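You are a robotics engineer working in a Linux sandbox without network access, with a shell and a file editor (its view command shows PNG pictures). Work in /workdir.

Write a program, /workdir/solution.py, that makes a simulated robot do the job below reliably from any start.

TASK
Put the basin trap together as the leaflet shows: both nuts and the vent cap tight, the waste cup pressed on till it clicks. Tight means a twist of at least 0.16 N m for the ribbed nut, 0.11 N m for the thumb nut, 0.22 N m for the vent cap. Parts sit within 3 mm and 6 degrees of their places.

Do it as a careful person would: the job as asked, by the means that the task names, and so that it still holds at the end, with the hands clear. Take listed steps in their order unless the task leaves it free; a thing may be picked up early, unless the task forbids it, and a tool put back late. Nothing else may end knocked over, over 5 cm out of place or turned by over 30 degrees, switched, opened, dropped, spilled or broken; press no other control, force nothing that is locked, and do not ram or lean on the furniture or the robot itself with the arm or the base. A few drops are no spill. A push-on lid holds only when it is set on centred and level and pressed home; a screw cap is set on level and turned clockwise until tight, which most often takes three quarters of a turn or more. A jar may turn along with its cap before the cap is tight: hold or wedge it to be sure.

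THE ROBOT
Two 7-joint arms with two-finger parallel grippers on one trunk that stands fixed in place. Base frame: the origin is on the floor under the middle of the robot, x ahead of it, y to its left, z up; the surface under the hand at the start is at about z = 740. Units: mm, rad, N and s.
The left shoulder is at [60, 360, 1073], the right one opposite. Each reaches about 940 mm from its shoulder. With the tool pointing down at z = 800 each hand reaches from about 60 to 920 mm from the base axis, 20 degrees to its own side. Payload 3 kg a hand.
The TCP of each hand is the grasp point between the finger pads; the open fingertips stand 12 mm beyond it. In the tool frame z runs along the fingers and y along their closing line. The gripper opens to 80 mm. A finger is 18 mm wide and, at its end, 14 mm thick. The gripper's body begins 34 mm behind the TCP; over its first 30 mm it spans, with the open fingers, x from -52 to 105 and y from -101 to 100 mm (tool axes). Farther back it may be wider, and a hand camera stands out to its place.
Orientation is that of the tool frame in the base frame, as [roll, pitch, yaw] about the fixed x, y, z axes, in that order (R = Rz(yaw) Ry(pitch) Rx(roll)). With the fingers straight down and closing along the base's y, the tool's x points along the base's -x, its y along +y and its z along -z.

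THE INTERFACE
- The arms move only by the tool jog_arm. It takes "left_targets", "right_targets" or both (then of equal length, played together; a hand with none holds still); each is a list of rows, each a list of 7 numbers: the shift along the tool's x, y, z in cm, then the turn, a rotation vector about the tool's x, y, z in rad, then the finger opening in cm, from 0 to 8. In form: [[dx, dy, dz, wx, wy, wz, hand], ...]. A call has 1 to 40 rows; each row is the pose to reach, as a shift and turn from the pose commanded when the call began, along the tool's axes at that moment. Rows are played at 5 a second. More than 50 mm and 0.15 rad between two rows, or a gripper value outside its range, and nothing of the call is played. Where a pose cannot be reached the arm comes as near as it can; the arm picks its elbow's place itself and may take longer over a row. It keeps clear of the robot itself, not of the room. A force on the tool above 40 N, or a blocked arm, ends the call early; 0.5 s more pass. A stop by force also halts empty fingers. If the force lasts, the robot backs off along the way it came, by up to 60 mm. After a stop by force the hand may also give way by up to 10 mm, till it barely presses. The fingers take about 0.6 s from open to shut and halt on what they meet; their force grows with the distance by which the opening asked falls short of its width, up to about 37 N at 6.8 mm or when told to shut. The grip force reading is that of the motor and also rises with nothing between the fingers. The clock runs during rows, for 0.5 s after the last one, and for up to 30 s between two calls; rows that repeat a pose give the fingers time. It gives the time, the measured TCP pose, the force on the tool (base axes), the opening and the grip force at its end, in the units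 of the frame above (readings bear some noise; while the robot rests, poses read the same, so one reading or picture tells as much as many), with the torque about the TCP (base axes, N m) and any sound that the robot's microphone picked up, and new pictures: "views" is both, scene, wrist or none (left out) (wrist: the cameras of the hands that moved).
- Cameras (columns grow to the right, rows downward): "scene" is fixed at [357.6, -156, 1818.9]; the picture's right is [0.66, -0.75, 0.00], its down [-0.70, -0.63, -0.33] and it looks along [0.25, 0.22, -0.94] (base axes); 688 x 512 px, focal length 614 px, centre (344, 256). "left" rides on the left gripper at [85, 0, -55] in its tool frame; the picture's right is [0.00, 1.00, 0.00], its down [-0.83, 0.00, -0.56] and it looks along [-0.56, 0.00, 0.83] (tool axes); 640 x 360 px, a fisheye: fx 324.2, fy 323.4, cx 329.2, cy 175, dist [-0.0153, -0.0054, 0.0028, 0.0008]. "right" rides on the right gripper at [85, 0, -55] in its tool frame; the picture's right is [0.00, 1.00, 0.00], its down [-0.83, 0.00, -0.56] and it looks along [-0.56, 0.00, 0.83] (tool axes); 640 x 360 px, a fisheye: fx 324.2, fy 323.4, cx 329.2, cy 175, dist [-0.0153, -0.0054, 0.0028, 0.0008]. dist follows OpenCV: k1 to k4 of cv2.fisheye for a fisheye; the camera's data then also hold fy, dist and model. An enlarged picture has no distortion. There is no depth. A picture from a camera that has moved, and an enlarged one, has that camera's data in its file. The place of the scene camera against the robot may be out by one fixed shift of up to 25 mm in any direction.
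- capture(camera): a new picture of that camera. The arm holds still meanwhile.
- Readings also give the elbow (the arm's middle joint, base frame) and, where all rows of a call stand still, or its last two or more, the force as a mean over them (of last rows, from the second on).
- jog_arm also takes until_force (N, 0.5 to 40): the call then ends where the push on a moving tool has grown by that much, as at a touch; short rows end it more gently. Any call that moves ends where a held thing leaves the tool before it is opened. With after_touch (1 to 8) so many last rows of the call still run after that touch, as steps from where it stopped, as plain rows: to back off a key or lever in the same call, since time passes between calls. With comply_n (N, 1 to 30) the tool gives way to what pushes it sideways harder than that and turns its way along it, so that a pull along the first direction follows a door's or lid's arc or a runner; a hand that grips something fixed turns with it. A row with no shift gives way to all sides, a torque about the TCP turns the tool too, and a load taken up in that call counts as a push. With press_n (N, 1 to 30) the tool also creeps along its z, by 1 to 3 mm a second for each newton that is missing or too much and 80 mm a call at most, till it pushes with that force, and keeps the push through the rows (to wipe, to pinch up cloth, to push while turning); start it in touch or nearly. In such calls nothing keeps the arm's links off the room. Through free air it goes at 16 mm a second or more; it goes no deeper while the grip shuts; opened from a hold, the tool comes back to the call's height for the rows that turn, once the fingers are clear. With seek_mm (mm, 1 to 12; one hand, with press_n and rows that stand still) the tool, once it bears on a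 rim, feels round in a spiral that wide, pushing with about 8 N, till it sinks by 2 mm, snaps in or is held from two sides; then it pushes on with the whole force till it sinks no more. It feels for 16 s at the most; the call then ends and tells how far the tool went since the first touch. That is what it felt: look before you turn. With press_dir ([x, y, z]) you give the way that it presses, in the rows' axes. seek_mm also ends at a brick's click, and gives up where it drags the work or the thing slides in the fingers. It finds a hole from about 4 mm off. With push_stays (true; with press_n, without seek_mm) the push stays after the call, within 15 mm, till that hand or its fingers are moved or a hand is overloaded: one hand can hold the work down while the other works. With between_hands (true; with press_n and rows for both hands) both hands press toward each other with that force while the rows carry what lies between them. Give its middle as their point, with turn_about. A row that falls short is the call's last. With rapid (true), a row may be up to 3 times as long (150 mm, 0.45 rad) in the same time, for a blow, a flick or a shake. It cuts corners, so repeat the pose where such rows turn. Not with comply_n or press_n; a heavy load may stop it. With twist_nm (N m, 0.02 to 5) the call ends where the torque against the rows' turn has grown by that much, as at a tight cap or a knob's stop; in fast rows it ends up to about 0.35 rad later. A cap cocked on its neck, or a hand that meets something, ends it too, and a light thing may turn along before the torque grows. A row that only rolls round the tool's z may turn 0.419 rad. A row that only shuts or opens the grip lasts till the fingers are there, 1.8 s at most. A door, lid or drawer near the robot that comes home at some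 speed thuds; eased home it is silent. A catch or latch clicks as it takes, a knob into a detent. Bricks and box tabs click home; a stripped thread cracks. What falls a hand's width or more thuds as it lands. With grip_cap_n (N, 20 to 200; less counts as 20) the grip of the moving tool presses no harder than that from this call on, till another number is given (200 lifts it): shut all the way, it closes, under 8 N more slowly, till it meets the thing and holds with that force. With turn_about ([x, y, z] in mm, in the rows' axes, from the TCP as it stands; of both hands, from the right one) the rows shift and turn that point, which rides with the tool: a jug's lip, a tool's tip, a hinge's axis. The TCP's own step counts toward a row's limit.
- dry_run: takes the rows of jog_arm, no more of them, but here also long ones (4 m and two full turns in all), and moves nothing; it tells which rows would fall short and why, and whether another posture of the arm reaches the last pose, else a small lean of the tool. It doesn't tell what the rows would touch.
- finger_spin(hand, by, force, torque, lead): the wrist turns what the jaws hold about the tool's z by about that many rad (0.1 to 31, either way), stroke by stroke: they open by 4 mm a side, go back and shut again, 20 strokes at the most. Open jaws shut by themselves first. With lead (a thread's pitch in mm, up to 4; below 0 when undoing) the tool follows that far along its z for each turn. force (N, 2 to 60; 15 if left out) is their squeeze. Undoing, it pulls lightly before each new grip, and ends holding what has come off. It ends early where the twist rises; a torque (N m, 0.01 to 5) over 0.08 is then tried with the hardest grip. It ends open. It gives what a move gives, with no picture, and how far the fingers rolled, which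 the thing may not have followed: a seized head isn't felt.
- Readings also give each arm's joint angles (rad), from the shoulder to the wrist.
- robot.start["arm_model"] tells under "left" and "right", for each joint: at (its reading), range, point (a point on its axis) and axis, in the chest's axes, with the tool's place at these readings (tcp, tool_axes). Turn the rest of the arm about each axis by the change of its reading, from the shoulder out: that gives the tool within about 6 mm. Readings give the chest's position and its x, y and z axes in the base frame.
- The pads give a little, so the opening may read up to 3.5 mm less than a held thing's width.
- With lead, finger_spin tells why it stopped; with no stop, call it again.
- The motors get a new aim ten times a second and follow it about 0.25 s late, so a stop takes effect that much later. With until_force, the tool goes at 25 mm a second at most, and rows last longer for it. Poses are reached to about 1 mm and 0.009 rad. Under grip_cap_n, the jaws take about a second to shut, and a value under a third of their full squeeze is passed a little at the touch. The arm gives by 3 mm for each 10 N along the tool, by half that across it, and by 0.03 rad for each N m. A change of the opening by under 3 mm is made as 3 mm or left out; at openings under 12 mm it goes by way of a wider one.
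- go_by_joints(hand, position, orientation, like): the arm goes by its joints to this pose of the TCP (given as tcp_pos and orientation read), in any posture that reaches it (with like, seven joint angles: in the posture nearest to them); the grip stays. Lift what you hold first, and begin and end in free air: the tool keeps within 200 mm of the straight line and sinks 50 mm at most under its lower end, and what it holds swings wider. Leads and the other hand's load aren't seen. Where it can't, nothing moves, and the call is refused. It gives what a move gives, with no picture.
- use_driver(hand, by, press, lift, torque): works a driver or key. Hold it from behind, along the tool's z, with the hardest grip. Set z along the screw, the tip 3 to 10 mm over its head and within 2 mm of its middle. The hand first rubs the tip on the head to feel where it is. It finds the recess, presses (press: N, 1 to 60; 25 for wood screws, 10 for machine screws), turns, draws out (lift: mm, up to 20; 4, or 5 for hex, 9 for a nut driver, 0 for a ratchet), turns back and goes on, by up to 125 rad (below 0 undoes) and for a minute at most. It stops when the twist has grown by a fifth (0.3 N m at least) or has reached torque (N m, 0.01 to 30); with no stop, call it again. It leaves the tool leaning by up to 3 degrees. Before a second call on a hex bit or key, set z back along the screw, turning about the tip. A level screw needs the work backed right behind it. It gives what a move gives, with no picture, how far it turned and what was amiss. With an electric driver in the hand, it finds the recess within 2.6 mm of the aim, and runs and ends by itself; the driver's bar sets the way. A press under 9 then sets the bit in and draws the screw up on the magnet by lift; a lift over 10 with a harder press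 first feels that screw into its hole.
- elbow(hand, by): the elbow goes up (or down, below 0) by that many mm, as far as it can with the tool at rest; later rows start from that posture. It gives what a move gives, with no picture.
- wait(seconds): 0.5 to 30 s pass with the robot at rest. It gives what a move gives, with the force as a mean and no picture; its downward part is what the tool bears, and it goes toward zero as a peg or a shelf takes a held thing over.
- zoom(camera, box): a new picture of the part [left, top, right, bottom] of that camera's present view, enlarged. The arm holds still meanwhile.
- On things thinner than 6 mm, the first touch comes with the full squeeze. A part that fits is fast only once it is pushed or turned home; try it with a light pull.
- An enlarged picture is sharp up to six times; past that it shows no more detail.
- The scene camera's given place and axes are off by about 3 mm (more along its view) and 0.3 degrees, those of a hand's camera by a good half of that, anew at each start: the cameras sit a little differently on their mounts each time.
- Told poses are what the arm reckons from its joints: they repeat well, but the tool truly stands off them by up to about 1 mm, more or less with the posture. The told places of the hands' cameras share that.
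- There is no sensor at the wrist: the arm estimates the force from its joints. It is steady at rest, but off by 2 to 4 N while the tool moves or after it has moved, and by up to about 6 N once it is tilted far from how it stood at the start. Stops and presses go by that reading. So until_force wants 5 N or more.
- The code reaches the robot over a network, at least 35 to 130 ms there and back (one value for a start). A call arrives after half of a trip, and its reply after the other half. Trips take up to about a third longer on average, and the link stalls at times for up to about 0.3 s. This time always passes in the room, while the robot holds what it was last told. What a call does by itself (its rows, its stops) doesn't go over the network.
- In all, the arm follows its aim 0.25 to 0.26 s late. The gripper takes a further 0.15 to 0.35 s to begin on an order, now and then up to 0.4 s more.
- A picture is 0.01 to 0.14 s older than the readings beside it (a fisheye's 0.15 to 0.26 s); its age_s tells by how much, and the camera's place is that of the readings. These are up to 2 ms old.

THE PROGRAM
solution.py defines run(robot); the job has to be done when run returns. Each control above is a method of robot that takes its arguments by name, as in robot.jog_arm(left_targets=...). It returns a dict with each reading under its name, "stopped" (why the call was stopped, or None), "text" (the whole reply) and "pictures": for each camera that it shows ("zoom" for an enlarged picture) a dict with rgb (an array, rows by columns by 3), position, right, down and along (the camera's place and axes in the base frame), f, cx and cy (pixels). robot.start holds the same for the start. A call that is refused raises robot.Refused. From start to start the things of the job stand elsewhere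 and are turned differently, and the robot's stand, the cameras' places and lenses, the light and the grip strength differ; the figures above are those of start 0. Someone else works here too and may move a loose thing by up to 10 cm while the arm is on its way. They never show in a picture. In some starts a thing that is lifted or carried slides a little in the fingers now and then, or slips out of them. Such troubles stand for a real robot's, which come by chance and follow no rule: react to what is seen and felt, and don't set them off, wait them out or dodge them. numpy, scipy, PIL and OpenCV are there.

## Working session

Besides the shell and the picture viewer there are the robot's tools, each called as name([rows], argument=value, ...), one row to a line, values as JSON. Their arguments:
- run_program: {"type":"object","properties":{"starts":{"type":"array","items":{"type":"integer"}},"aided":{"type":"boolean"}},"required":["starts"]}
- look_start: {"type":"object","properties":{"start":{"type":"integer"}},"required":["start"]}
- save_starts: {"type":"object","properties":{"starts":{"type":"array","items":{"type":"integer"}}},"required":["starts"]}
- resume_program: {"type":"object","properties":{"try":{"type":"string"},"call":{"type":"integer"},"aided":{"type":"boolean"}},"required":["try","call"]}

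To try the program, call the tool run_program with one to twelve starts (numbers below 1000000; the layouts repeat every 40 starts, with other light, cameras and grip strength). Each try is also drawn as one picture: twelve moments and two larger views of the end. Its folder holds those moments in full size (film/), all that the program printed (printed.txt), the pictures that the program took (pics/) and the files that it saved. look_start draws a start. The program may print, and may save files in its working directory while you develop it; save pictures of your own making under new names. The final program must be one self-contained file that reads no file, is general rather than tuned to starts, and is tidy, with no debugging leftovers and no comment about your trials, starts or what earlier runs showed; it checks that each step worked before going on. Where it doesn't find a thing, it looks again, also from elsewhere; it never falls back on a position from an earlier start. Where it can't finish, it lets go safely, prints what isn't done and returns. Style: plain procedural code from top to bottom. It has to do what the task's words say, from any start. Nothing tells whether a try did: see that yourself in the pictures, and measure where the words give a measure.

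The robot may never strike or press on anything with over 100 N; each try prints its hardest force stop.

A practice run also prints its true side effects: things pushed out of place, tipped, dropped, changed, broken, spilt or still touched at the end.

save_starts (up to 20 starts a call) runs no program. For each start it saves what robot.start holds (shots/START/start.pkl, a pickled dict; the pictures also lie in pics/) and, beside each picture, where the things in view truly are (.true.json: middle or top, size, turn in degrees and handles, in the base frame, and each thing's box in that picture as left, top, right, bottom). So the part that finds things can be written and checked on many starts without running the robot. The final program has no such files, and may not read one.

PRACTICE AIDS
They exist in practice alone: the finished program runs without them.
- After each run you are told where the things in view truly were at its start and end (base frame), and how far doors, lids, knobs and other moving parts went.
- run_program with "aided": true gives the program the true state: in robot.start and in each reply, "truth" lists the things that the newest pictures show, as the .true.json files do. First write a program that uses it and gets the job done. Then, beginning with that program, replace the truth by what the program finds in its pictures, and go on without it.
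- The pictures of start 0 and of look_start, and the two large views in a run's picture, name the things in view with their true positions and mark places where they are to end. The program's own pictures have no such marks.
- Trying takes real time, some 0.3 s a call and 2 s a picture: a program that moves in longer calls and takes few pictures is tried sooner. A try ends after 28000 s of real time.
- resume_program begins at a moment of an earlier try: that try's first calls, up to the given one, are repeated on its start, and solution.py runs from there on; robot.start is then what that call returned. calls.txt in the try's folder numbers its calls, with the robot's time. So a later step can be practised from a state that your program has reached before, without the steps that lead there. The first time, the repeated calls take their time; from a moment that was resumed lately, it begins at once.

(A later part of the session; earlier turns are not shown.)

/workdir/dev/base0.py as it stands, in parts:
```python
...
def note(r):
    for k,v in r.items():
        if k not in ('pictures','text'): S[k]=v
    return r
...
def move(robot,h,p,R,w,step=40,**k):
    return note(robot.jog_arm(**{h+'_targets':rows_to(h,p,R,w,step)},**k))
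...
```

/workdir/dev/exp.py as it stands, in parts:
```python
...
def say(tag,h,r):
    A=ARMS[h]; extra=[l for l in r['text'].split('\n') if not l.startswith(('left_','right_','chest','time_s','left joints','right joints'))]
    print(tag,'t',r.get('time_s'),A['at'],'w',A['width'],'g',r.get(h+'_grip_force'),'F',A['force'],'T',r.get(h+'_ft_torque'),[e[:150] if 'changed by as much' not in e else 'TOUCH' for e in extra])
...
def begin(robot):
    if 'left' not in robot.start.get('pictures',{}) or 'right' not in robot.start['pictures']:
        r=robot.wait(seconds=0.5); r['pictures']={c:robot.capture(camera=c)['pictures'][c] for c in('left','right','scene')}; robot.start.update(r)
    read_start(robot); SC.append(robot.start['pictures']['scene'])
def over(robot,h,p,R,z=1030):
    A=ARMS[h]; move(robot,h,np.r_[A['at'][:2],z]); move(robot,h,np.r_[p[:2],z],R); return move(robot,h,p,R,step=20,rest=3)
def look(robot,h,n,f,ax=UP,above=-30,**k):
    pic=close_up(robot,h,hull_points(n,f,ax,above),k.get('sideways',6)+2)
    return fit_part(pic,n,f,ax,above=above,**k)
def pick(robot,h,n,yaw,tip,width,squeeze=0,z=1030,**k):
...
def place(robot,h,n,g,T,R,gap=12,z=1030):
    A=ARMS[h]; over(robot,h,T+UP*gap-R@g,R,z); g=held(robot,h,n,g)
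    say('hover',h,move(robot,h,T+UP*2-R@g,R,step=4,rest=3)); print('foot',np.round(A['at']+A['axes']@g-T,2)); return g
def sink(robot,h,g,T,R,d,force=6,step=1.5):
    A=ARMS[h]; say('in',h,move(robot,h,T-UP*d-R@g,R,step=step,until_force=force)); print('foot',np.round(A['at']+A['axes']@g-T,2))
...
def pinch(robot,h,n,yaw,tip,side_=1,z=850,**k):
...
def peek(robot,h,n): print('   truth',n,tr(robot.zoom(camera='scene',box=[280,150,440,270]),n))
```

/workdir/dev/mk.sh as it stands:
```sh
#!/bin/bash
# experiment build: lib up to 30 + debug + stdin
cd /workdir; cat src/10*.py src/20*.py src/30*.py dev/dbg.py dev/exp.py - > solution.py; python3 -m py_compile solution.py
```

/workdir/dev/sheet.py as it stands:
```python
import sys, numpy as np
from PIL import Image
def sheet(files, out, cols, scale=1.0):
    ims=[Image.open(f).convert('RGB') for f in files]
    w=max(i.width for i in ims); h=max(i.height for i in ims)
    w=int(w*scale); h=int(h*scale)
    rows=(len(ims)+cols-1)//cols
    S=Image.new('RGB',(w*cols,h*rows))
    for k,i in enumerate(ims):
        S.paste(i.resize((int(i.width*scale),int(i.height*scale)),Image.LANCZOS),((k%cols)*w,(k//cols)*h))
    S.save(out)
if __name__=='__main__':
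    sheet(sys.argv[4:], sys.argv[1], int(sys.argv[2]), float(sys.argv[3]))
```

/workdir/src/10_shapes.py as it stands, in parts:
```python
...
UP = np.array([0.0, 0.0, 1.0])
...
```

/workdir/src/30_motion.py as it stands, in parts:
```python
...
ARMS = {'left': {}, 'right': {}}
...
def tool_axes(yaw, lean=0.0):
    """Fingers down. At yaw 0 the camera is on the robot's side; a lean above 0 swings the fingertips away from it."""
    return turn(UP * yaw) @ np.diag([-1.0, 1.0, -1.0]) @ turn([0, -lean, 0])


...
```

resume_program(try="005_start11", call=35, aided=true)

```text
start 11: the program ran to its end; ended at 274 s after 58 calls; force stops 0; side effects: none; picture: runs/011_start11/film.png
truly, at the start (base frame, mm): inlet pipe middle [477.0, 97.0, 782.0], turned 162.0 degrees; blue washer middle [642.0, 287.0, 761.0], turned -81.0 degrees; red ring middle [606.0, 524.0, 759.0], turned -81.0 degrees; valve seat middle [586.0, -154.0, 752.0], turned -58.0 degrees; valve float middle [475.0, -352.0, 756.0], turned -26.0 degrees; black gasket middle [630.0, 364.0, 760.0], turned -81.0 degrees; strainer middle [617.0, 448.0, 762.0], turned -81.0 degrees; drain cover middle [420.0, -106.0, 751.0], turned -7.0 degrees; ribbed nut middle [817.0, 461.0, 753.0], turned 84.0 degrees; vent cap middle [538.0, -76.0, 761.0], turned -173.0 degrees; waste cup middle [469.0, 467.0, 774.0], turned -5.0 degrees; thumb nut middle [526.0, -230.0, 746.0], turned 77.0 degrees; ribbed board middle [624.0, 404.0, 748.0], turned -81.0 degrees; leaflet middle [837.0, -59.0, 873.0], turned -92.0 degrees
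truly, at the end (base frame, mm): inlet pipe middle [590.0, 115.0, 877.0], turned 170.0 degrees; blue washer middle [590.0, 115.0, 869.0], turned -83.0 degrees; red ring middle [606.0, 524.0, 759.0], turned -81.0 degrees; valve seat middle [586.0, -154.0, 752.0], turned -58.0 degrees; valve float middle [475.0, -352.0, 756.0], turned -26.0 degrees; black gasket middle [630.0, 364.0, 760.0], turned -81.0 degrees; strainer middle [617.0, 448.0, 762.0], turned -81.0 degrees; drain cover middle [420.0, -106.0, 751.0], turned -7.0 degrees; ribbed nut middle [590.0, 115.0, 864.0], turned 79.0 degrees; vent cap middle [538.0, -76.0, 761.0], turned -173.0 degrees; waste cup middle [469.0, 467.0, 774.0], turned -5.0 degrees; thumb nut middle [526.0, -230.0, 746.0], turned 77.0 degrees; leaflet middle [837.0, -59.0, 873.0], turned -92.0 degrees; ribbed board middle [624.0, 404.0, 748.0], turned -81.0 degrees
2 g 0.0 F [-0.2  0.7 -0.7] T [0.0, -0.13, 0.01] []
   truth washer [([590.0, 114.0, 869.0], -82.0, 0)]
   fit 4 nut [816.67 460.01 739.71] d [-0.3 -1.  -0.3] tilt [0. 0.] 0.81
down t 100.3 [817.1 459.8 768.9] w 68.1 g 0.0 F [ 0.2  0.5 -0.3] T [0.21, 0.22, 0.17] []
shut t 102.3 [817.1 460.2 769.2] w 50.7 g 42.4 F [-0.5  1.7 -0.5] T [-0.14, 0.18, 0.26] []
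expected in hand [ 0.34 -0.38 29.2 ]
lift t 104.4 [817.1 460.4 808.7] w 50.7 g 43.2 F [ 0.1  1.6 -0.8] T [-0.19, 0.03, 0.13] []
   fit 5 nut [817.04 459.88 778.63] d [ 0.3 -0.3 -0.9] tilt [-0.8 -0.2] 0.84
in hand [-0.   -0.72 30.07] [0.9 0.2]
   fit 6 nut [590.07 115.51 930.87] d [ 0.3  0.4 -0.2] tilt [-1.   0.3] 0.81
in hand [-0.33 -0.34 30.23] [1.1 0.3]
hover t 113.4 [589.2 115.1 951.9] w 50.7 g 43.0 F [ 1.1  0.3 -0.2] T [0.01, 0.15, 0.23] []
foot [0.28 0.04 2.27]
in t 120.8 [589.4 115.  890.4] w 50.7 g 42.5 F [ 1.6  1.2 -0.9] T [0.02, 0.11, 0.25] ['TOUCH']
foot [  0.48  -0.06 -59.23]
   truth nut [([589.0, 115.0, 874.0], 83.0, 2)]
   truth nut [([590.0, 115.0, 873.0], 83.0, 0)]
low t 124.3 [588.5 114.5 886.9] w 61.6 g 0.0 F [ 1.1  2.  -0.1] T [-0.17, 0.15, 0.29] []
spin t 144.3 [590.1 115.  885.8] w 64.7 g 0.0 F [-0.6  0.6 -0.4] T [-0.32, 0.05, 0.12] ['fingers rolled: 4.695', 'strokes: 3']
   truth nut [([590.0, 115.0, 870.0], 174.0, 0)]
spin t 187.5 [590.7 115.4 887. ] w 65.0 g 0.0 F [-0.6  2.4 -0.7] T [-0.09, 0.14, 0.29] ['fingers rolled: 4.695', 'strokes: 6']
   truth nut [([590.0, 115.0, 868.0], -126.0, 0)]
spin t 216.8 [590.1 115.  886.2] w 64.7 g 0.1 F [1.3 0.4 0.1] T [0.12, 0.15, 0.09] ['fingers rolled: 4.695', 'strokes: 3']
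   truth nut [([590.0, 115.0, 866.0], -36.0, 0)]
spin t 245.4 [590.2 115.2 886.2] w 65.0 g 0.2 F [-0.1  0.3 -0.5] T [0.09, 0.13, 0.02] ['fingers rolled: 3.822', 'strokes: 4', 'stopped: the twist at the wrist rose to the torque asked for']
   truth nut [([590.0, 115.0, 864.0], 84.0, 0)]
spin t 259.2 [590.2 115.4 886.2] w 75.1 g 0.0 F [-1.   0.1 -0.9] T [0.01, -0.09, 0.13] ['fingers rolled: 0.035', 'strokes: 2', 'stopped: the twist at the wrist rose to the torque asked for']
   truth nut [([590.0, 115.0, 864.0], 79.0, 0)]
spin t 271.8 [590.2 115.1 886.3] w 64.5 g 0.0 F [ 0.   1.  -1.7] T [0.02, 0.26, 0.09] ['fingers rolled: 0.017', 'strokes: 2', 'stopped: the twist at the wrist rose to the torque asked for']
   truth nut [([590.0, 115.0, 864.0], 79.0, 0)]
   fit 7 nut [589.13 114.38 851.52] d [-0.3 -0.4 -0.5] tilt [0. 0.] 0.63
   truth washer [([590.0, 115.0, 869.0], -83.0, 0)]
```

```bash
cd /workdir; R=$(ls -d runs/* | tail -1); head -16 $R/printed.txt; python3 dev/sheet.py pics/a.png 5 0.55 $(ls $R/pics/*zoom.png | sed -n '4,6p;10,11p')
```

```text
   fit 1 washer [642.15 286.49 756.34] d [ 0.1 -0.5 -0.7] tilt [0. 0.] 0.99
down t 70.7 [642.1 304.3 771.3] w 14.8 g 0.1 F [0.2 0.8 0.7] T [-0.03, 0.13, 0.31] []
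shut t 73.1 [642.1 304.3 771.4] w 5.2 g 22.0 F [0.2 0.8 0.7] T [-0.04, 0.12, 0.3] []
expected in hand [ -0.07 -17.79  14.43]
lift t 75.2 [641.8 304.2 811.1] w 5.2 g 19.3 F [ 0.4  0.7 -1.5] T [0.12, 0.15, 0.09] []
   fit 2 washer [642.02 286.51 796.33] d [ 0.2  0.1 -0.4] tilt [0.2 0.1] 0.99
in hand [ -0.24 -17.66  14.79] [-0.2  0.1]
   fit 3 washer [589.68 115.01 930.48] d [-0.4 -0.2 -0.4] tilt [0.1 0.1] 0.98
in hand [  0.16 -17.82  15.19] [-0.2  0.2]
hover t 82.6 [589.8 132.7 937.2] w 5.2 g 19.5 F [ 0.5  0.5 -0.8] T [0.15, -0.01, 0.01] []
foot [0.28 0.14 2.58]
in t 85.8 [589.6 132.8 932.4] w 5.2 g 19.8 F [ 0.   0.2 -0.4] T [0.13, -0.09, 0.12] ['TOUCH']
foot [ 0.08  0.24 -2.22]
open t 87.8 [589.7 132.8 932.4] w 18.2 g 0.0 F [-0.2  0.7 -0.7] T [0.0, -0.13, 0.01] []
   truth washer [([590.0, 114.0, 869.0], -82.0, 0)]
   fit 4 nut [816.67 460.01 739.71] d [-0.3 -1.  -0.3] tilt [0. 0.] 0.81
```

View /workdir/pics/a.png

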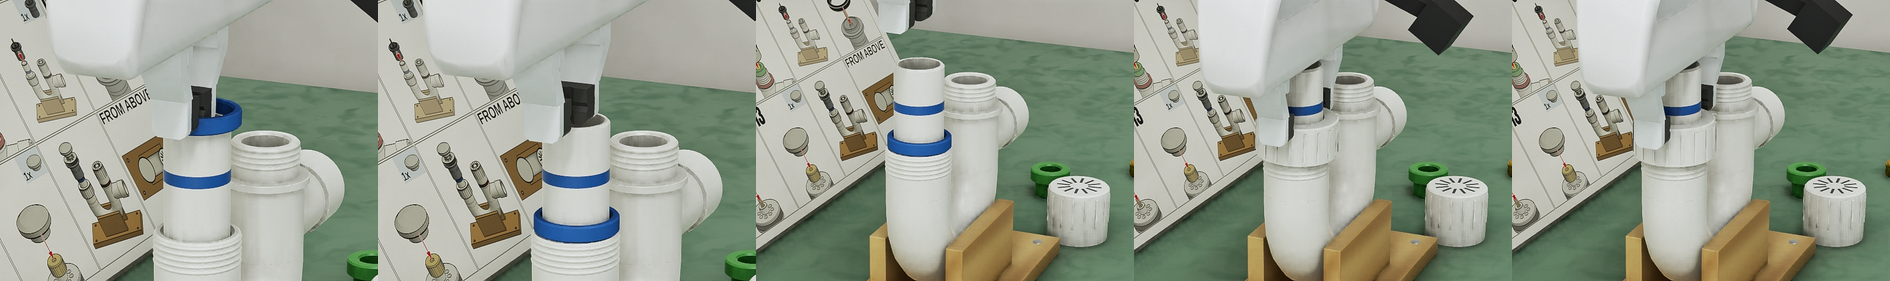

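```bash
cd /workdir
tail -3 runs/011_start11/calls.txt
cat >> dev/exp.py <<'EOF'
def calib(robot,h,n,I,yaws,z=990):
    A=ARMS[h]; obs=[]; over(robot,h,I+UP*60,tool_axes(yaws[0]),z)
    for yaw in yaws:
        move(robot,h,I+UP*50,tool_axes(yaw),rest=3); obs.append((A['axes'],look(robot,h,n,I,above=-10)[0]))
    M=np.vstack([np.c_[np.eye(2),-R[:2,:2]] for R,f in obs]); b=np.concatenate([f[:2] for R,f in obs]); x=np.linalg.lstsq(M,b)[0]
    A['lens_shift']=np.r_[-x[2:],np.mean([f[2] for R,f in obs])-I[2]]; print('cal',x,np.round(M@x-b,2),A['lens_shift']); return np.r_[x[:2],I[2]]
EOF
dev/mk.sh <<'EOF'
def run(robot):
    begin(robot); h='left'; A=ARMS[h]
    T=np.array([589.4,114.77,919.4]); R=tool_axes(0)
    V=calib(robot,h,'vent',np.array([589.6,24.2,885.]),(1,-.5,-2))
    g=pinch(robot,h,'ring',0,1.2,side_=-1,z=980,grip_cap_n=20)
    over(robot,h,V+UP*12-R@g,R,990); g=place(robot,h,'ring',g,V,R,z=930)
    sink(robot,h,g,V,R,5,step=0.7)
    say('open',h,move(robot,h,opening=18,rest=4,grip_cap_n=200)); move(robot,h,np.r_[A['at'][:2],990]); peek(robot,h,'ring')
    move(robot,h,np.array([450,450,1000.]))
    h='right'; A=ARMS[h]
    V=calib(robot,h,'vent',np.array([589.6,24.2,885.]),(1.8,.5,-1))
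    g=pick(robot,h,'seat',0,15.5,32,z=980); g=place(robot,h,'seat',g,V,R,z=980); sink(robot,h,g,V,R,20)
    move(robot,h,opening=44,rest=3); move(robot,h,A['at']+UP*40,rest=3); S=look(robot,h,'seat',V-UP*14.3,above=14)[0]; peek(robot,h,'seat'); S=S+UP*23
    g=pick(robot,h,'float',0,22,12,z=980); g=place(robot,h,'float',g,S,R,z=980); sink(robot,h,g,S,R,30)
    move(robot,h,opening=24,rest=3); move(robot,h,A['at']+UP*40,rest=3); peek(robot,h,'float')
    g=pick(robot,h,'cap',0,22,46,z=980); g=place(robot,h,'cap',g,V,R,gap=30,z=990); sink(robot,h,g,V,R,20); peek(robot,h,'cap')
    r=note(robot.finger_spin(hand=h,by=25,force=25,torque=0.4,lead=3)); say('spin',h,r); peek(robot,h,'cap')
    move(robot,h,A['at']+UP*50,opening=80,rest=3); look(robot,h,'cap',V-UP*12,above=3)
    move(robot,h,np.array([450,-400,1000.]))
EOF
```

```text
91 273.6 s jog_arm
92 273.6 s zoom
93 274.0 s zoom
```

```bash
cd /workdir && ls -la . src dev runs 2>/dev/null | head -100
```

```text
.:
total 64
drwxr-xr-x  9 agent agent  4096 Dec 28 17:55 .
drwxr-xr-x 22 root  root   4096 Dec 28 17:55 ..
drwxr-xr-x  2 agent agent  4096 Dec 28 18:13 __pycache__
drwxr-xr-x  2 agent agent  4096 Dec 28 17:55 dev
drwxr-xr-x  2 agent agent  4096 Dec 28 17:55 pics
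drwxr-xr-x 12 agent agent  4096 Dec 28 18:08 runs
drwxr-xr-x 22 agent agent  4096 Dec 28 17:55 shots
-rw-r--r--  1 agent agent 23708 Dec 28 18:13 solution.py
drwxr-xr-x  2 agent agent  4096 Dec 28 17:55 src
drwxr-xr-x  3 agent agent  4096 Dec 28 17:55 start0

dev:
total 48
drwxr-xr-x 2 agent agent 4096 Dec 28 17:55 .
drwxr-xr-x 9 agent agent 4096 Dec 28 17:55 ..
-rw-r--r-- 1 agent agent 2010 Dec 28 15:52 base0.py
-rw-r--r-- 1 agent agent 6390 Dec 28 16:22 cal.py
-rw-r--r-- 1 agent agent 1333 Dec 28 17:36 dbg.py
-rw-r--r-- 1 agent agent 4634 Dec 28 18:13 exp.py
-rwxr-xr-x 1 agent agent  184 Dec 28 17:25 mk.sh
-rw-r--r-- 1 agent agent  563 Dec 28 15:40 sheet.py
-rw-r--r-- 1 agent agent 1048 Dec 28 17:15 t_fit.py
-rw-r--r-- 1 agent agent  970 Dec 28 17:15 util.py

runs:
total 48
drwxr-xr-x 12 agent agent 4096 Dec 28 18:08 .
drwxr-xr-x  9 agent agent 4096 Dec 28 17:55 ..
drwxr-xr-x  3 agent agent 4096 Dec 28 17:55 001_start0
drwxr-xr-x  2 agent agent 4096 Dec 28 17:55 003_start11
drwxr-xr-x  2 agent agent 4096 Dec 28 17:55 004_start11
drwxr-xr-x  2 agent agent 4096 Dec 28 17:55 005_start11
drwxr-xr-x  2 agent agent 4096 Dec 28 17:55 006_start11
drwxr-xr-x  2 agent agent 4096 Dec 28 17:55 007_start11
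drwxr-xr-x  4 agent agent 4096 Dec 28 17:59 008_start11
drwxr-xr-x  4 agent agent 4096 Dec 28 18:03 009_start11
drwxr-xr-x  4 agent agent 4096 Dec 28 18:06 010_start11
drwxr-xr-x  4 agent agent 4096 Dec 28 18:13 011_start11

src:
total 32
drwxr-xr-x 2 agent agent 4096 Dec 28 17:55 .
drwxr-xr-x 9 agent agent 4096 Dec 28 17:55 ..
-rw-r--r-- 1 agent agent 4203 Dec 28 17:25 10_shapes.py
-rw-r--r-- 1 agent agent 8226 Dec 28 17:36 20_fit.py
-rw-r--r-- 1 agent agent 3882 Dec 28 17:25 30_motion.py
```

```bash
cd /workdir && cat src/10_shapes.py src/20_fit.py src/30_motion.py
```

```text
"""Puts the basin trap together as the leaflet shows. Units: mm, rad, N."""
import cv2
import numpy as np
from scipy.optimize import least_squares
from scipy.spatial.transform import Rotation

UP = np.array([0.0, 0.0, 1.0])
TABLE = 740.0


# ---------------------------------------------------------------- the parts

def ring_profile(inner, outer, height, inner_bevel, outer_bevel):
    a, b = inner_bevel, outer_bevel
    return [(inner + a, 0), (outer - b, 0), (outer, b), (outer, height - b), (outer - b, height),
            (inner + a, height), (inner, height - a), (inner, a)]


# Every part is round. Its half section is a list of (radius, height over its foot).
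# The two necks of the trap body count their heights from their rims.
PROFILE = {
    'pipe': [(13.35, 0), (15, 0), (15.95, 1), (15.95, 84), (15, 85), (13.35, 85)],
    'washer': ring_profile(16.5, 20.65, 8, 1.0, 0.8),
    'nut': [(22, 0), (25.9, 0), (25.9, 23.8), (24.7, 25), (16.75, 25), (16.75, 23.2), (22, 23.2)],
    'ring': ring_profile(18.55, 23.4, 5, 1.3, 1.3),
    'seat': [(8.45, 0), (10.8, 0), (12, 1.2), (12, 14.3), (16, 14.3), (16, 22), (15, 23), (9.65, 23), (8.45, 21.8)],
    'float': [(0, 0), (7.1, 0), (8, 0.9), (8, 15), (7.1, 15.9), (6, 15.9), (6, 31.8), (5.15, 32.7), (0, 32.7)],
    'cap': [(18.5, 0), (23, 0), (23, 39.5), (21.7, 40.8), (0, 40.8), (0, 38), (18.5, 38)],
    'cup': [(16.5, 0), (20.4, 0), (20.4, 35.8), (28.3, 35.8), (28.3, 39.2), (20.4, 39.2), (20.4, 43.3), (19.4, 44.3),
            (17.35, 44.3), (17.35, 26), (4.5, 26), (4.5, 42.7), (3, 42.7), (3, 66.5), (2, 67.5), (0, 67.5), (0, 22),
            (16.5, 22)],
    'gasket': ring_profile(20.9, 28.3, 6, 1.0, 0.4),
    'strainer': [(3.6, 0), (28.3, 0), (28.3, 2), (27.3, 3), (8, 3), (8, 11), (3.6, 11)],
    'thumb': ring_profile(3.35, 12.5, 12.4, 0.35, 1.0),
    'cover': [(13, 0), (16, 0), (16, 11), (26.9, 11), (26.9, 16), (18, 18.8), (9, 20.4), (0, 21), (0, 12), (13, 12)],
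    'inlet': [(16.4, -40), (20.85, -40), (20.85, -1), (19.85, 0), (17.9, 0), (16.4, -1.5)],
    'vent': [(12.5, -45), (20.85, -45), (20.85, -22), (23.35, -22), (23.35, -18), (17.95, -18), (17.95, -1.2),
             (16.75, 0), (13.7, 0), (12.5, -1.2)],
}
RADIUS = {name: max(r for r, z in section) for name, section in PROFILE.items()}
HEIGHT = {name: max(z for r, z in section) for name, section in PROFILE.items()}


# ---------------------------------------------------------------- geometry

def unit(v):
    return v / np.maximum(np.linalg.norm(v, axis=-1, keepdims=True), 1e-9)


def turn(vector):
    return Rotation.from_rotvec(vector).as_matrix()


def angle_between(a, b):
    return float(np.arccos(np.clip(a @ b, -1, 1)))


def swing(a, b):
    """The shortest turn that takes the direction a to b."""
    normal = np.cross(a, b)
    if np.linalg.norm(normal) < 1e-6:
        normal = np.cross(a, [0.6, 0.8, 0.0])
    return turn(unit(normal) * angle_between(a, b))


def circle(radius, height, count):
    a = (np.arange(count) + 0.5) * 2 * np.pi / count
    return np.c_[radius * np.cos(a), radius * np.sin(a), np.full(count, float(height))]


def hull_points(name, foot, axis, above=-99):
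    """Points on the rims of a part that stands with its foot and axis as given."""
    local = np.vstack([circle(r, max(z, above), 20) for r, z in PROFILE[name]])
    return foot + local @ swing(UP, axis).T


def project(picture, points):
    """The pixels at which a picture shows points of the base frame."""
    d = (points - picture['position']) @ np.array([picture['right'], picture['down'], picture['along']]).T
    x, y, z = d[..., 0], d[..., 1], d[..., 2]
    if picture.get('model') == 'fisheye':
        r = np.maximum(np.hypot(x, y), 1e-6)
        t = np.arctan2(r, z)
        scale = t * np.polyval([*picture['dist'][::-1], 1], t * t) / r
    else:
        scale = 1 / np.maximum(z, 1e-3)
    return np.stack([picture['cx'] - 0.5 + picture['f'] * x * scale,
                     picture['cy'] - 0.5 + picture.get('fy', picture['f']) * y * scale], -1)


def paint_hull(mask, picture, points, value=1):
    pixels = np.clip(project(picture, points), -5000, 5000).round().astype(np.int32)
    cv2.fillConvexPoly(mask, cv2.convexHull(pixels), value)


# ---------------------------------------------------------------- measuring a part by its edges

def solid_at(name, points):
    """Which points, given in a part's own frame, lie in its material."""
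    section = np.zeros((1400, 320), np.uint8)
    cv2.fillPoly(section, [np.round((np.array(PROFILE[name]) + [0, 50]) * 10).astype(np.int32)], 1)
    section = cv2.erode(section, np.ones((3, 3), np.uint8))
    rows = np.clip((points[..., 2] + 50.05) * 10, 0, 1399).astype(int)
    columns = np.clip((np.hypot(points[..., 0], points[..., 1]) + 0.05) * 10, 0, 319).astype(int)
    return section[rows, columns] > 0


def visible_edges(name, eye, above):
    """Points, tangents and weights of the edges seen from eye, in the part's frame. Outlines weigh 1, creases less."""
    section = np.array(PROFILE[name], float)
    points, tangents, weights = [], [], []
    for i, (r, z) in enumerate(section):
        r_next, z_next = section[(i + 1) % len(section)]
        sides = unit(np.array([section[i] - section[i - 1], [r_next - r, z_next - z]]))
        if r > 1 and sides[0] @ sides[1] < 0.95:
            radial = circle(1, 0, int(24 + 2.5 * r))
            rim = radial * r + UP * z
            facing = [((radial * dz - UP * dr) * (eye - rim)).sum(1) > 0 for dr, dz in sides]
            convex = sides[0, 0] * sides[1, 1] > sides[0, 1] * sides[1, 0]
            keep = facing[0] | facing[1] if convex else facing[0] & facing[1]
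            points.append(rim[keep])
            tangents.append(np.cross(UP, radial)[keep])
            weights.append(np.where(facing[0] ^ facing[1], 1.0, 0.4 if convex else 0.15)[keep])
        if r > 1 and r_next == r and z_next - z > 4 and np.hypot(*eye[:2]) > r + 1:
            heights = np.arange(z + 1, z_next - 0.5, 1.5)
            for sign in (-1, 1):
                a = np.arctan2(eye[1], eye[0]) + sign * np.arccos(r / np.hypot(*eye[:2]))
                points.append([r * np.cos(a), r * np.sin(a), 0] + np.outer(heights, UP))
                tangents.append(np.tile(UP, (len(heights), 1)))
                weights.append(np.full(len(heights), 0.15 if name in ('nut', 'cap', 'thumb', 'inlet', 'vent') else 1.0))
    points, tangents, weights = np.vstack(points), np.vstack(tangents), np.concatenate(weights)
    rays = points[:, None] + unit(eye - points)[:, None] * np.geomspace(0.3, 90, 160)[:, None]
    keep = ~solid_at(name, rays).any(1) & (points[:, 2] >= above)
    return points[keep], tangents[keep], weights[keep]


def edge_maps(smooth):
    """For twelve directions, how clearly each pixel lies on an edge across that direction, from 0 to 1."""
    gx, gy = cv2.Sobel(smooth, -1, 1, 0) / 8, cv2.Sobel(smooth, -1, 0, 1) / 8
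    xx, xy, yy = (cv2.GaussianBlur(m.sum(2), (0, 0), 0.8) for m in (gx * gx, gx * gy, gy * gy))
    grain = float(np.median(np.sqrt(xx + yy)))
    across = [np.sqrt(np.abs(xx * c * c + 2 * xy * c * s + yy * s * s))
              for c, s in ((float(np.cos(a)), float(np.sin(a))) for a in np.arange(12) * np.pi / 12)]
    clear = [np.maximum(across[k] - across[(k + 6) % 12] - 0.6 * grain, 0) for k in range(12)]
    return [m / (m + 1.0 + grain) for m in clear], grain


def spread_maps(maps, width):
    """The edge maps with their edges widened by so many pixels, and how many times smaller they are made."""
    shrink = max(1, int(width / 1.5))
    size = 2 * int(width * 0.6) + 1
    wide = [cv2.dilate(m, np.ones((size, size), np.uint8))[::shrink, ::shrink] for m in maps]
    return np.array([np.pad(cv2.GaussianBlur(m, (0, 0), 0.6 * width / shrink), 1) for m in wide]), shrink


def fit_part(picture, name, foot, axis=UP, sideways=6.0, depth=4.0, tilt=0.0, above=-30, squash=np.eye(3)):
    """Lays a part's edges over those of an enlarged picture, searching so far round the given pose.

    Gives its foot, its axis and the share of its outline that lies on edges of the picture."""
    smooth = cv2.GaussianBlur(np.sqrt(picture['rgb'].astype(np.float32)) * 16, (0, 0), 1.1)
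    maps, grain = edge_maps(smooth)
    hidden = np.pad(picture.get('hidden', np.zeros(smooth.shape[:2], np.uint8))[3:-3, 3:-3], 3, constant_values=1)
    limit = np.array(hidden.shape[::-1]) - 1
    frame = swing(UP, axis)
    top = foot + axis * HEIGHT[name]
    sight = swing(UP, unit(top - picture['position']))
    px_per_mm = picture['f'] / ((top - picture['position']) @ picture['along'])
    span = np.array([sideways, sideways, depth, tilt, tilt])
    lever = max(RADIUS[name], 0.5 * (HEIGHT[name] - max(above, 0)))
    per_mm = np.array([1, 1, np.linalg.norm(top - picture['position']) / lever, 1.5 / lever, 1.5 / lever])

    def poses(x):
        return top + x[:, :3] @ sight.T, frame @ turn(np.c_[x[:, 3:], np.zeros(len(x))])

    def pixels(x, points):
        tops, frames = poses(x)
        return project(picture, tops[:, None] + (points - UP * HEIGHT[name]) @ (frames.transpose(0, 2, 1) @ squash))

    def edges(x):
        tops, frames = poses(x[None])
        eye = (picture['position'] - tops[0]) @ frames[0] + UP * HEIGHT[name]
        points, tangents, weights = visible_edges(name, eye, above)
        at = pixels(x[None], points)[0]
        normals = unit(pixels(x[None], points + 0.1 * tangents)[0] - at)[:, ::-1] * [1, -1]
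        u, v = np.clip(at.round(), 0, limit).astype(int).T
        keep = hidden[v, u] == 0
        return points[keep], normals[keep], weights[keep]

    def scores(x, seen, spread):
        (points, normals, weights), (wide, shrink) = seen, spread
        bins = np.round(np.arctan2(normals[:, 1], normals[:, 0]) * 12 / np.pi).astype(int) % 12
        at = np.clip(pixels(x, points) / shrink + 1.5, 0, np.array(wide.shape[:0:-1]) - 1).astype(int)
        return wide[bins, at[..., 1], at[..., 0]] @ weights / max(weights.sum(), 1)

    def snap(x, seen, reach):
        points, normals, weights = seen
        at = pixels(x[None], points)[0]
        steps = np.arange(-reach - 1.5, reach + 1.6, 0.5)
        line = (at[:, None] + normals[:, None] * steps[:, None]).astype(np.float32)
        along = normals[:, None, ::-1].astype(np.float32) * np.float32([1, -1])
        colours = sum(cv2.remap(smooth, line + k * along, None, cv2.INTER_LINEAR) for k in (-4, -2, 0, 2, 4)) / 5
        slope = np.linalg.norm(colours[:, 4:] - colours[:, :-4], axis=2) / 2
        before, here, after = slope[:, :-2], slope[:, 1:-1], slope[:, 2:]
        peaks = np.where((here >= before) & (here > after), here, 0)
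        pick = np.arange(len(at)), (peaks * np.exp(-(steps[3:-3] / reach) ** 2)).argmax(1)
        shift = steps[3:-3][pick[1]] + 0.25 * (after - before)[pick] / np.maximum((2 * here - before - after)[pick], 1e-6)
        clear = np.clip(peaks[pick] / (0.5 + grain) - 0.7, 0, 1)
        return at + normals * np.where(clear > 0, shift, 0)[:, None], clear

    random = np.random.default_rng(0)
    cloud = random.uniform(-1, 1, (2500, 5)) * span * random.choice([0.3, 1, 1], (2500, 5))
    best = np.zeros(5)
    for blur in (1.6, 0.8, 0.4, 0.2, 0.1):
        if blur > 0.4 and (span / per_mm).max() < 3 * blur:
            continue
        spread = spread_maps(maps, max(blur * px_per_mm, 1.0))
        for _ in range(3):
            seen = edges(best)
            if len(seen[0]) < 15:
                return foot, axis, 0.0
            leaders = cloud[np.argsort(-scores(cloud, seen, spread))[:30]]
            best = leaders[0]
            noise = random.normal(0, 1, (600, 5)) * np.minimum(blur * per_mm, span / 2) * random.choice([0.3, 0.7, 1.5], (600, 1))
            cloud = np.clip(np.vstack([leaders, np.tile(leaders, (20, 1)) + noise]), -1.2 * span, 1.2 * span)
    seen = points, normals, weights = edges(best)
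    if len(points) < 15:
        return foot, axis, 0.0
    for reach in (2.5, 2.0, 1.5):
        found, clear = snap(best, seen, reach)

        def misses(y):
            return np.r_[((pixels((y * span)[None], points)[0] - found) * normals).sum(1) * np.sqrt(weights) * clear, y]

        best = least_squares(misses, best / np.maximum(span, 1e-9), loss='soft_l1', f_scale=0.5).x * span
    tops, frames = poses(best[None])
    share = float(np.average(snap(best, seen, 2.0)[1], weights=weights ** 3))
    return tops[0] - frames[0][:, 2] * HEIGHT[name], frames[0][:, 2], share


# ---------------------------------------------------------------- moving and looking

ARMS = {'left': {}, 'right': {}}


class Trouble(Exception):
    """A step did not go as it should."""


def note(reply):
    """Keeps the readings of a reply."""
    for hand, arm in ARMS.items():
        if hand + '_tcp_pos' in reply:
            arm['at'] = np.array(reply[hand + '_tcp_pos'], float)
            arm['axes'] = Rotation.from_euler('xyz', reply[hand + '_orientation']).as_matrix()
            arm['width'] = reply[hand + '_width']
            arm['force'] = np.array(reply[hand + '_ft_force'], float)
            arm['joints'] = np.array(reply[hand + '_joint angles'], float)
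    return reply


def read_start(robot):
    note(robot.start)
    for hand, arm in ARMS.items():
        lens = {key: value for key, value in robot.start['pictures'][hand].items() if key != 'rgb'}
        for key in ('right', 'down', 'along'):
            lens[key] = lens[key] @ arm['axes']
        lens['position'] = (lens['position'] - arm['at']) @ arm['axes']
        arm.update(lens=lens, lens_shift=np.zeros(3), opening=80.0, holds=None)


def tool_axes(yaw, lean=0.0):
    """Fingers down. At yaw 0 the camera is on the robot's side; a lean above 0 swings the fingertips away from it."""
    return turn(UP * yaw) @ np.diag([-1.0, 1.0, -1.0]) @ turn([0, -lean, 0])


def move(robot, hand, at=None, axes=None, opening=None, step=30.0, rest=0, **options):
    """Moves the tool in a straight line by so many mm a row, then rests for some rows."""
    arm = ARMS[hand]
    at = arm['at'] if at is None else at
    axes = arm['axes'] if axes is None else axes
    if opening is not None:
        arm['opening'] = float(np.clip(opening, 0, 80))
    while True:
        way = np.r_[(at - arm['at']) @ arm['axes'] / 10, Rotation.from_matrix(arm['axes'].T @ axes).as_rotvec()]
        count = int(max(np.linalg.norm(way[:3]) * 10 / step, np.linalg.norm(way[3:]) / 0.14)) + 1
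        shares = [min(k / count, 1) for k in range(1, count + rest + 1)][:40]
        rows = [[*map(float, way * share), arm['opening'] / 10] for share in shares]
        reply = note(robot.jog_arm(**{hand + '_targets': rows}, **options))
        if reply['stopped'] or count + rest <= 40:
            return reply


def hand_camera(hand):
    """The data of a hand's camera where it is now."""
    arm = ARMS[hand]
    camera = dict(arm['lens'], position=arm['at'] + arm['axes'] @ (arm['lens']['position'] + arm['lens_shift']))
    for key in ('right', 'down', 'along'):
        camera[key] = arm['axes'] @ camera[key]
    return camera


def box_corners(x, y, z):
    return np.array([(a, b, c) for a in x for b in y for c in z], float)


def close_up(robot, hand, points, margin):
    """An enlarged picture of these points with so many mm round them; what the fingers cover is marked as hidden."""
    arm, camera = ARMS[hand], hand_camera(hand)
    pixels = project(camera, points)
    border = margin * camera['f'] / np.linalg.norm(points.mean(0) - camera['position'])
    low, high = np.maximum(pixels.min(0) - border, 0), np.minimum(pixels.max(0) + border, [640, 360])
    if (high - low).min() < 12:
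        raise Trouble('the place is out of view')
    picture = dict(robot.zoom(camera=hand, box=[int(v) for v in (*low, *high)])['pictures']['zoom'])
    picture['position'] = picture['position'] + arm['axes'] @ arm['lens_shift']
    picture['hidden'] = np.zeros(picture['rgb'].shape[:2], np.uint8)
    gap = arm['width'] / 2
    pad = box_corners((-10.5, 10.5), (gap - 1.5, gap + 16), (-12, 12.5))
    shank = np.vstack([box_corners((-11, 11), (gap + 5, gap + 17), [-10]), box_corners((-12, 12), (gap + 14, gap + 29), [-36])])
    for side in (-1, 1):
        for corners in (pad, shank):
            paint_hull(picture['hidden'], picture, arm['at'] + (corners * [1, side, 1]) @ arm['axes'].T)
    return picture
```

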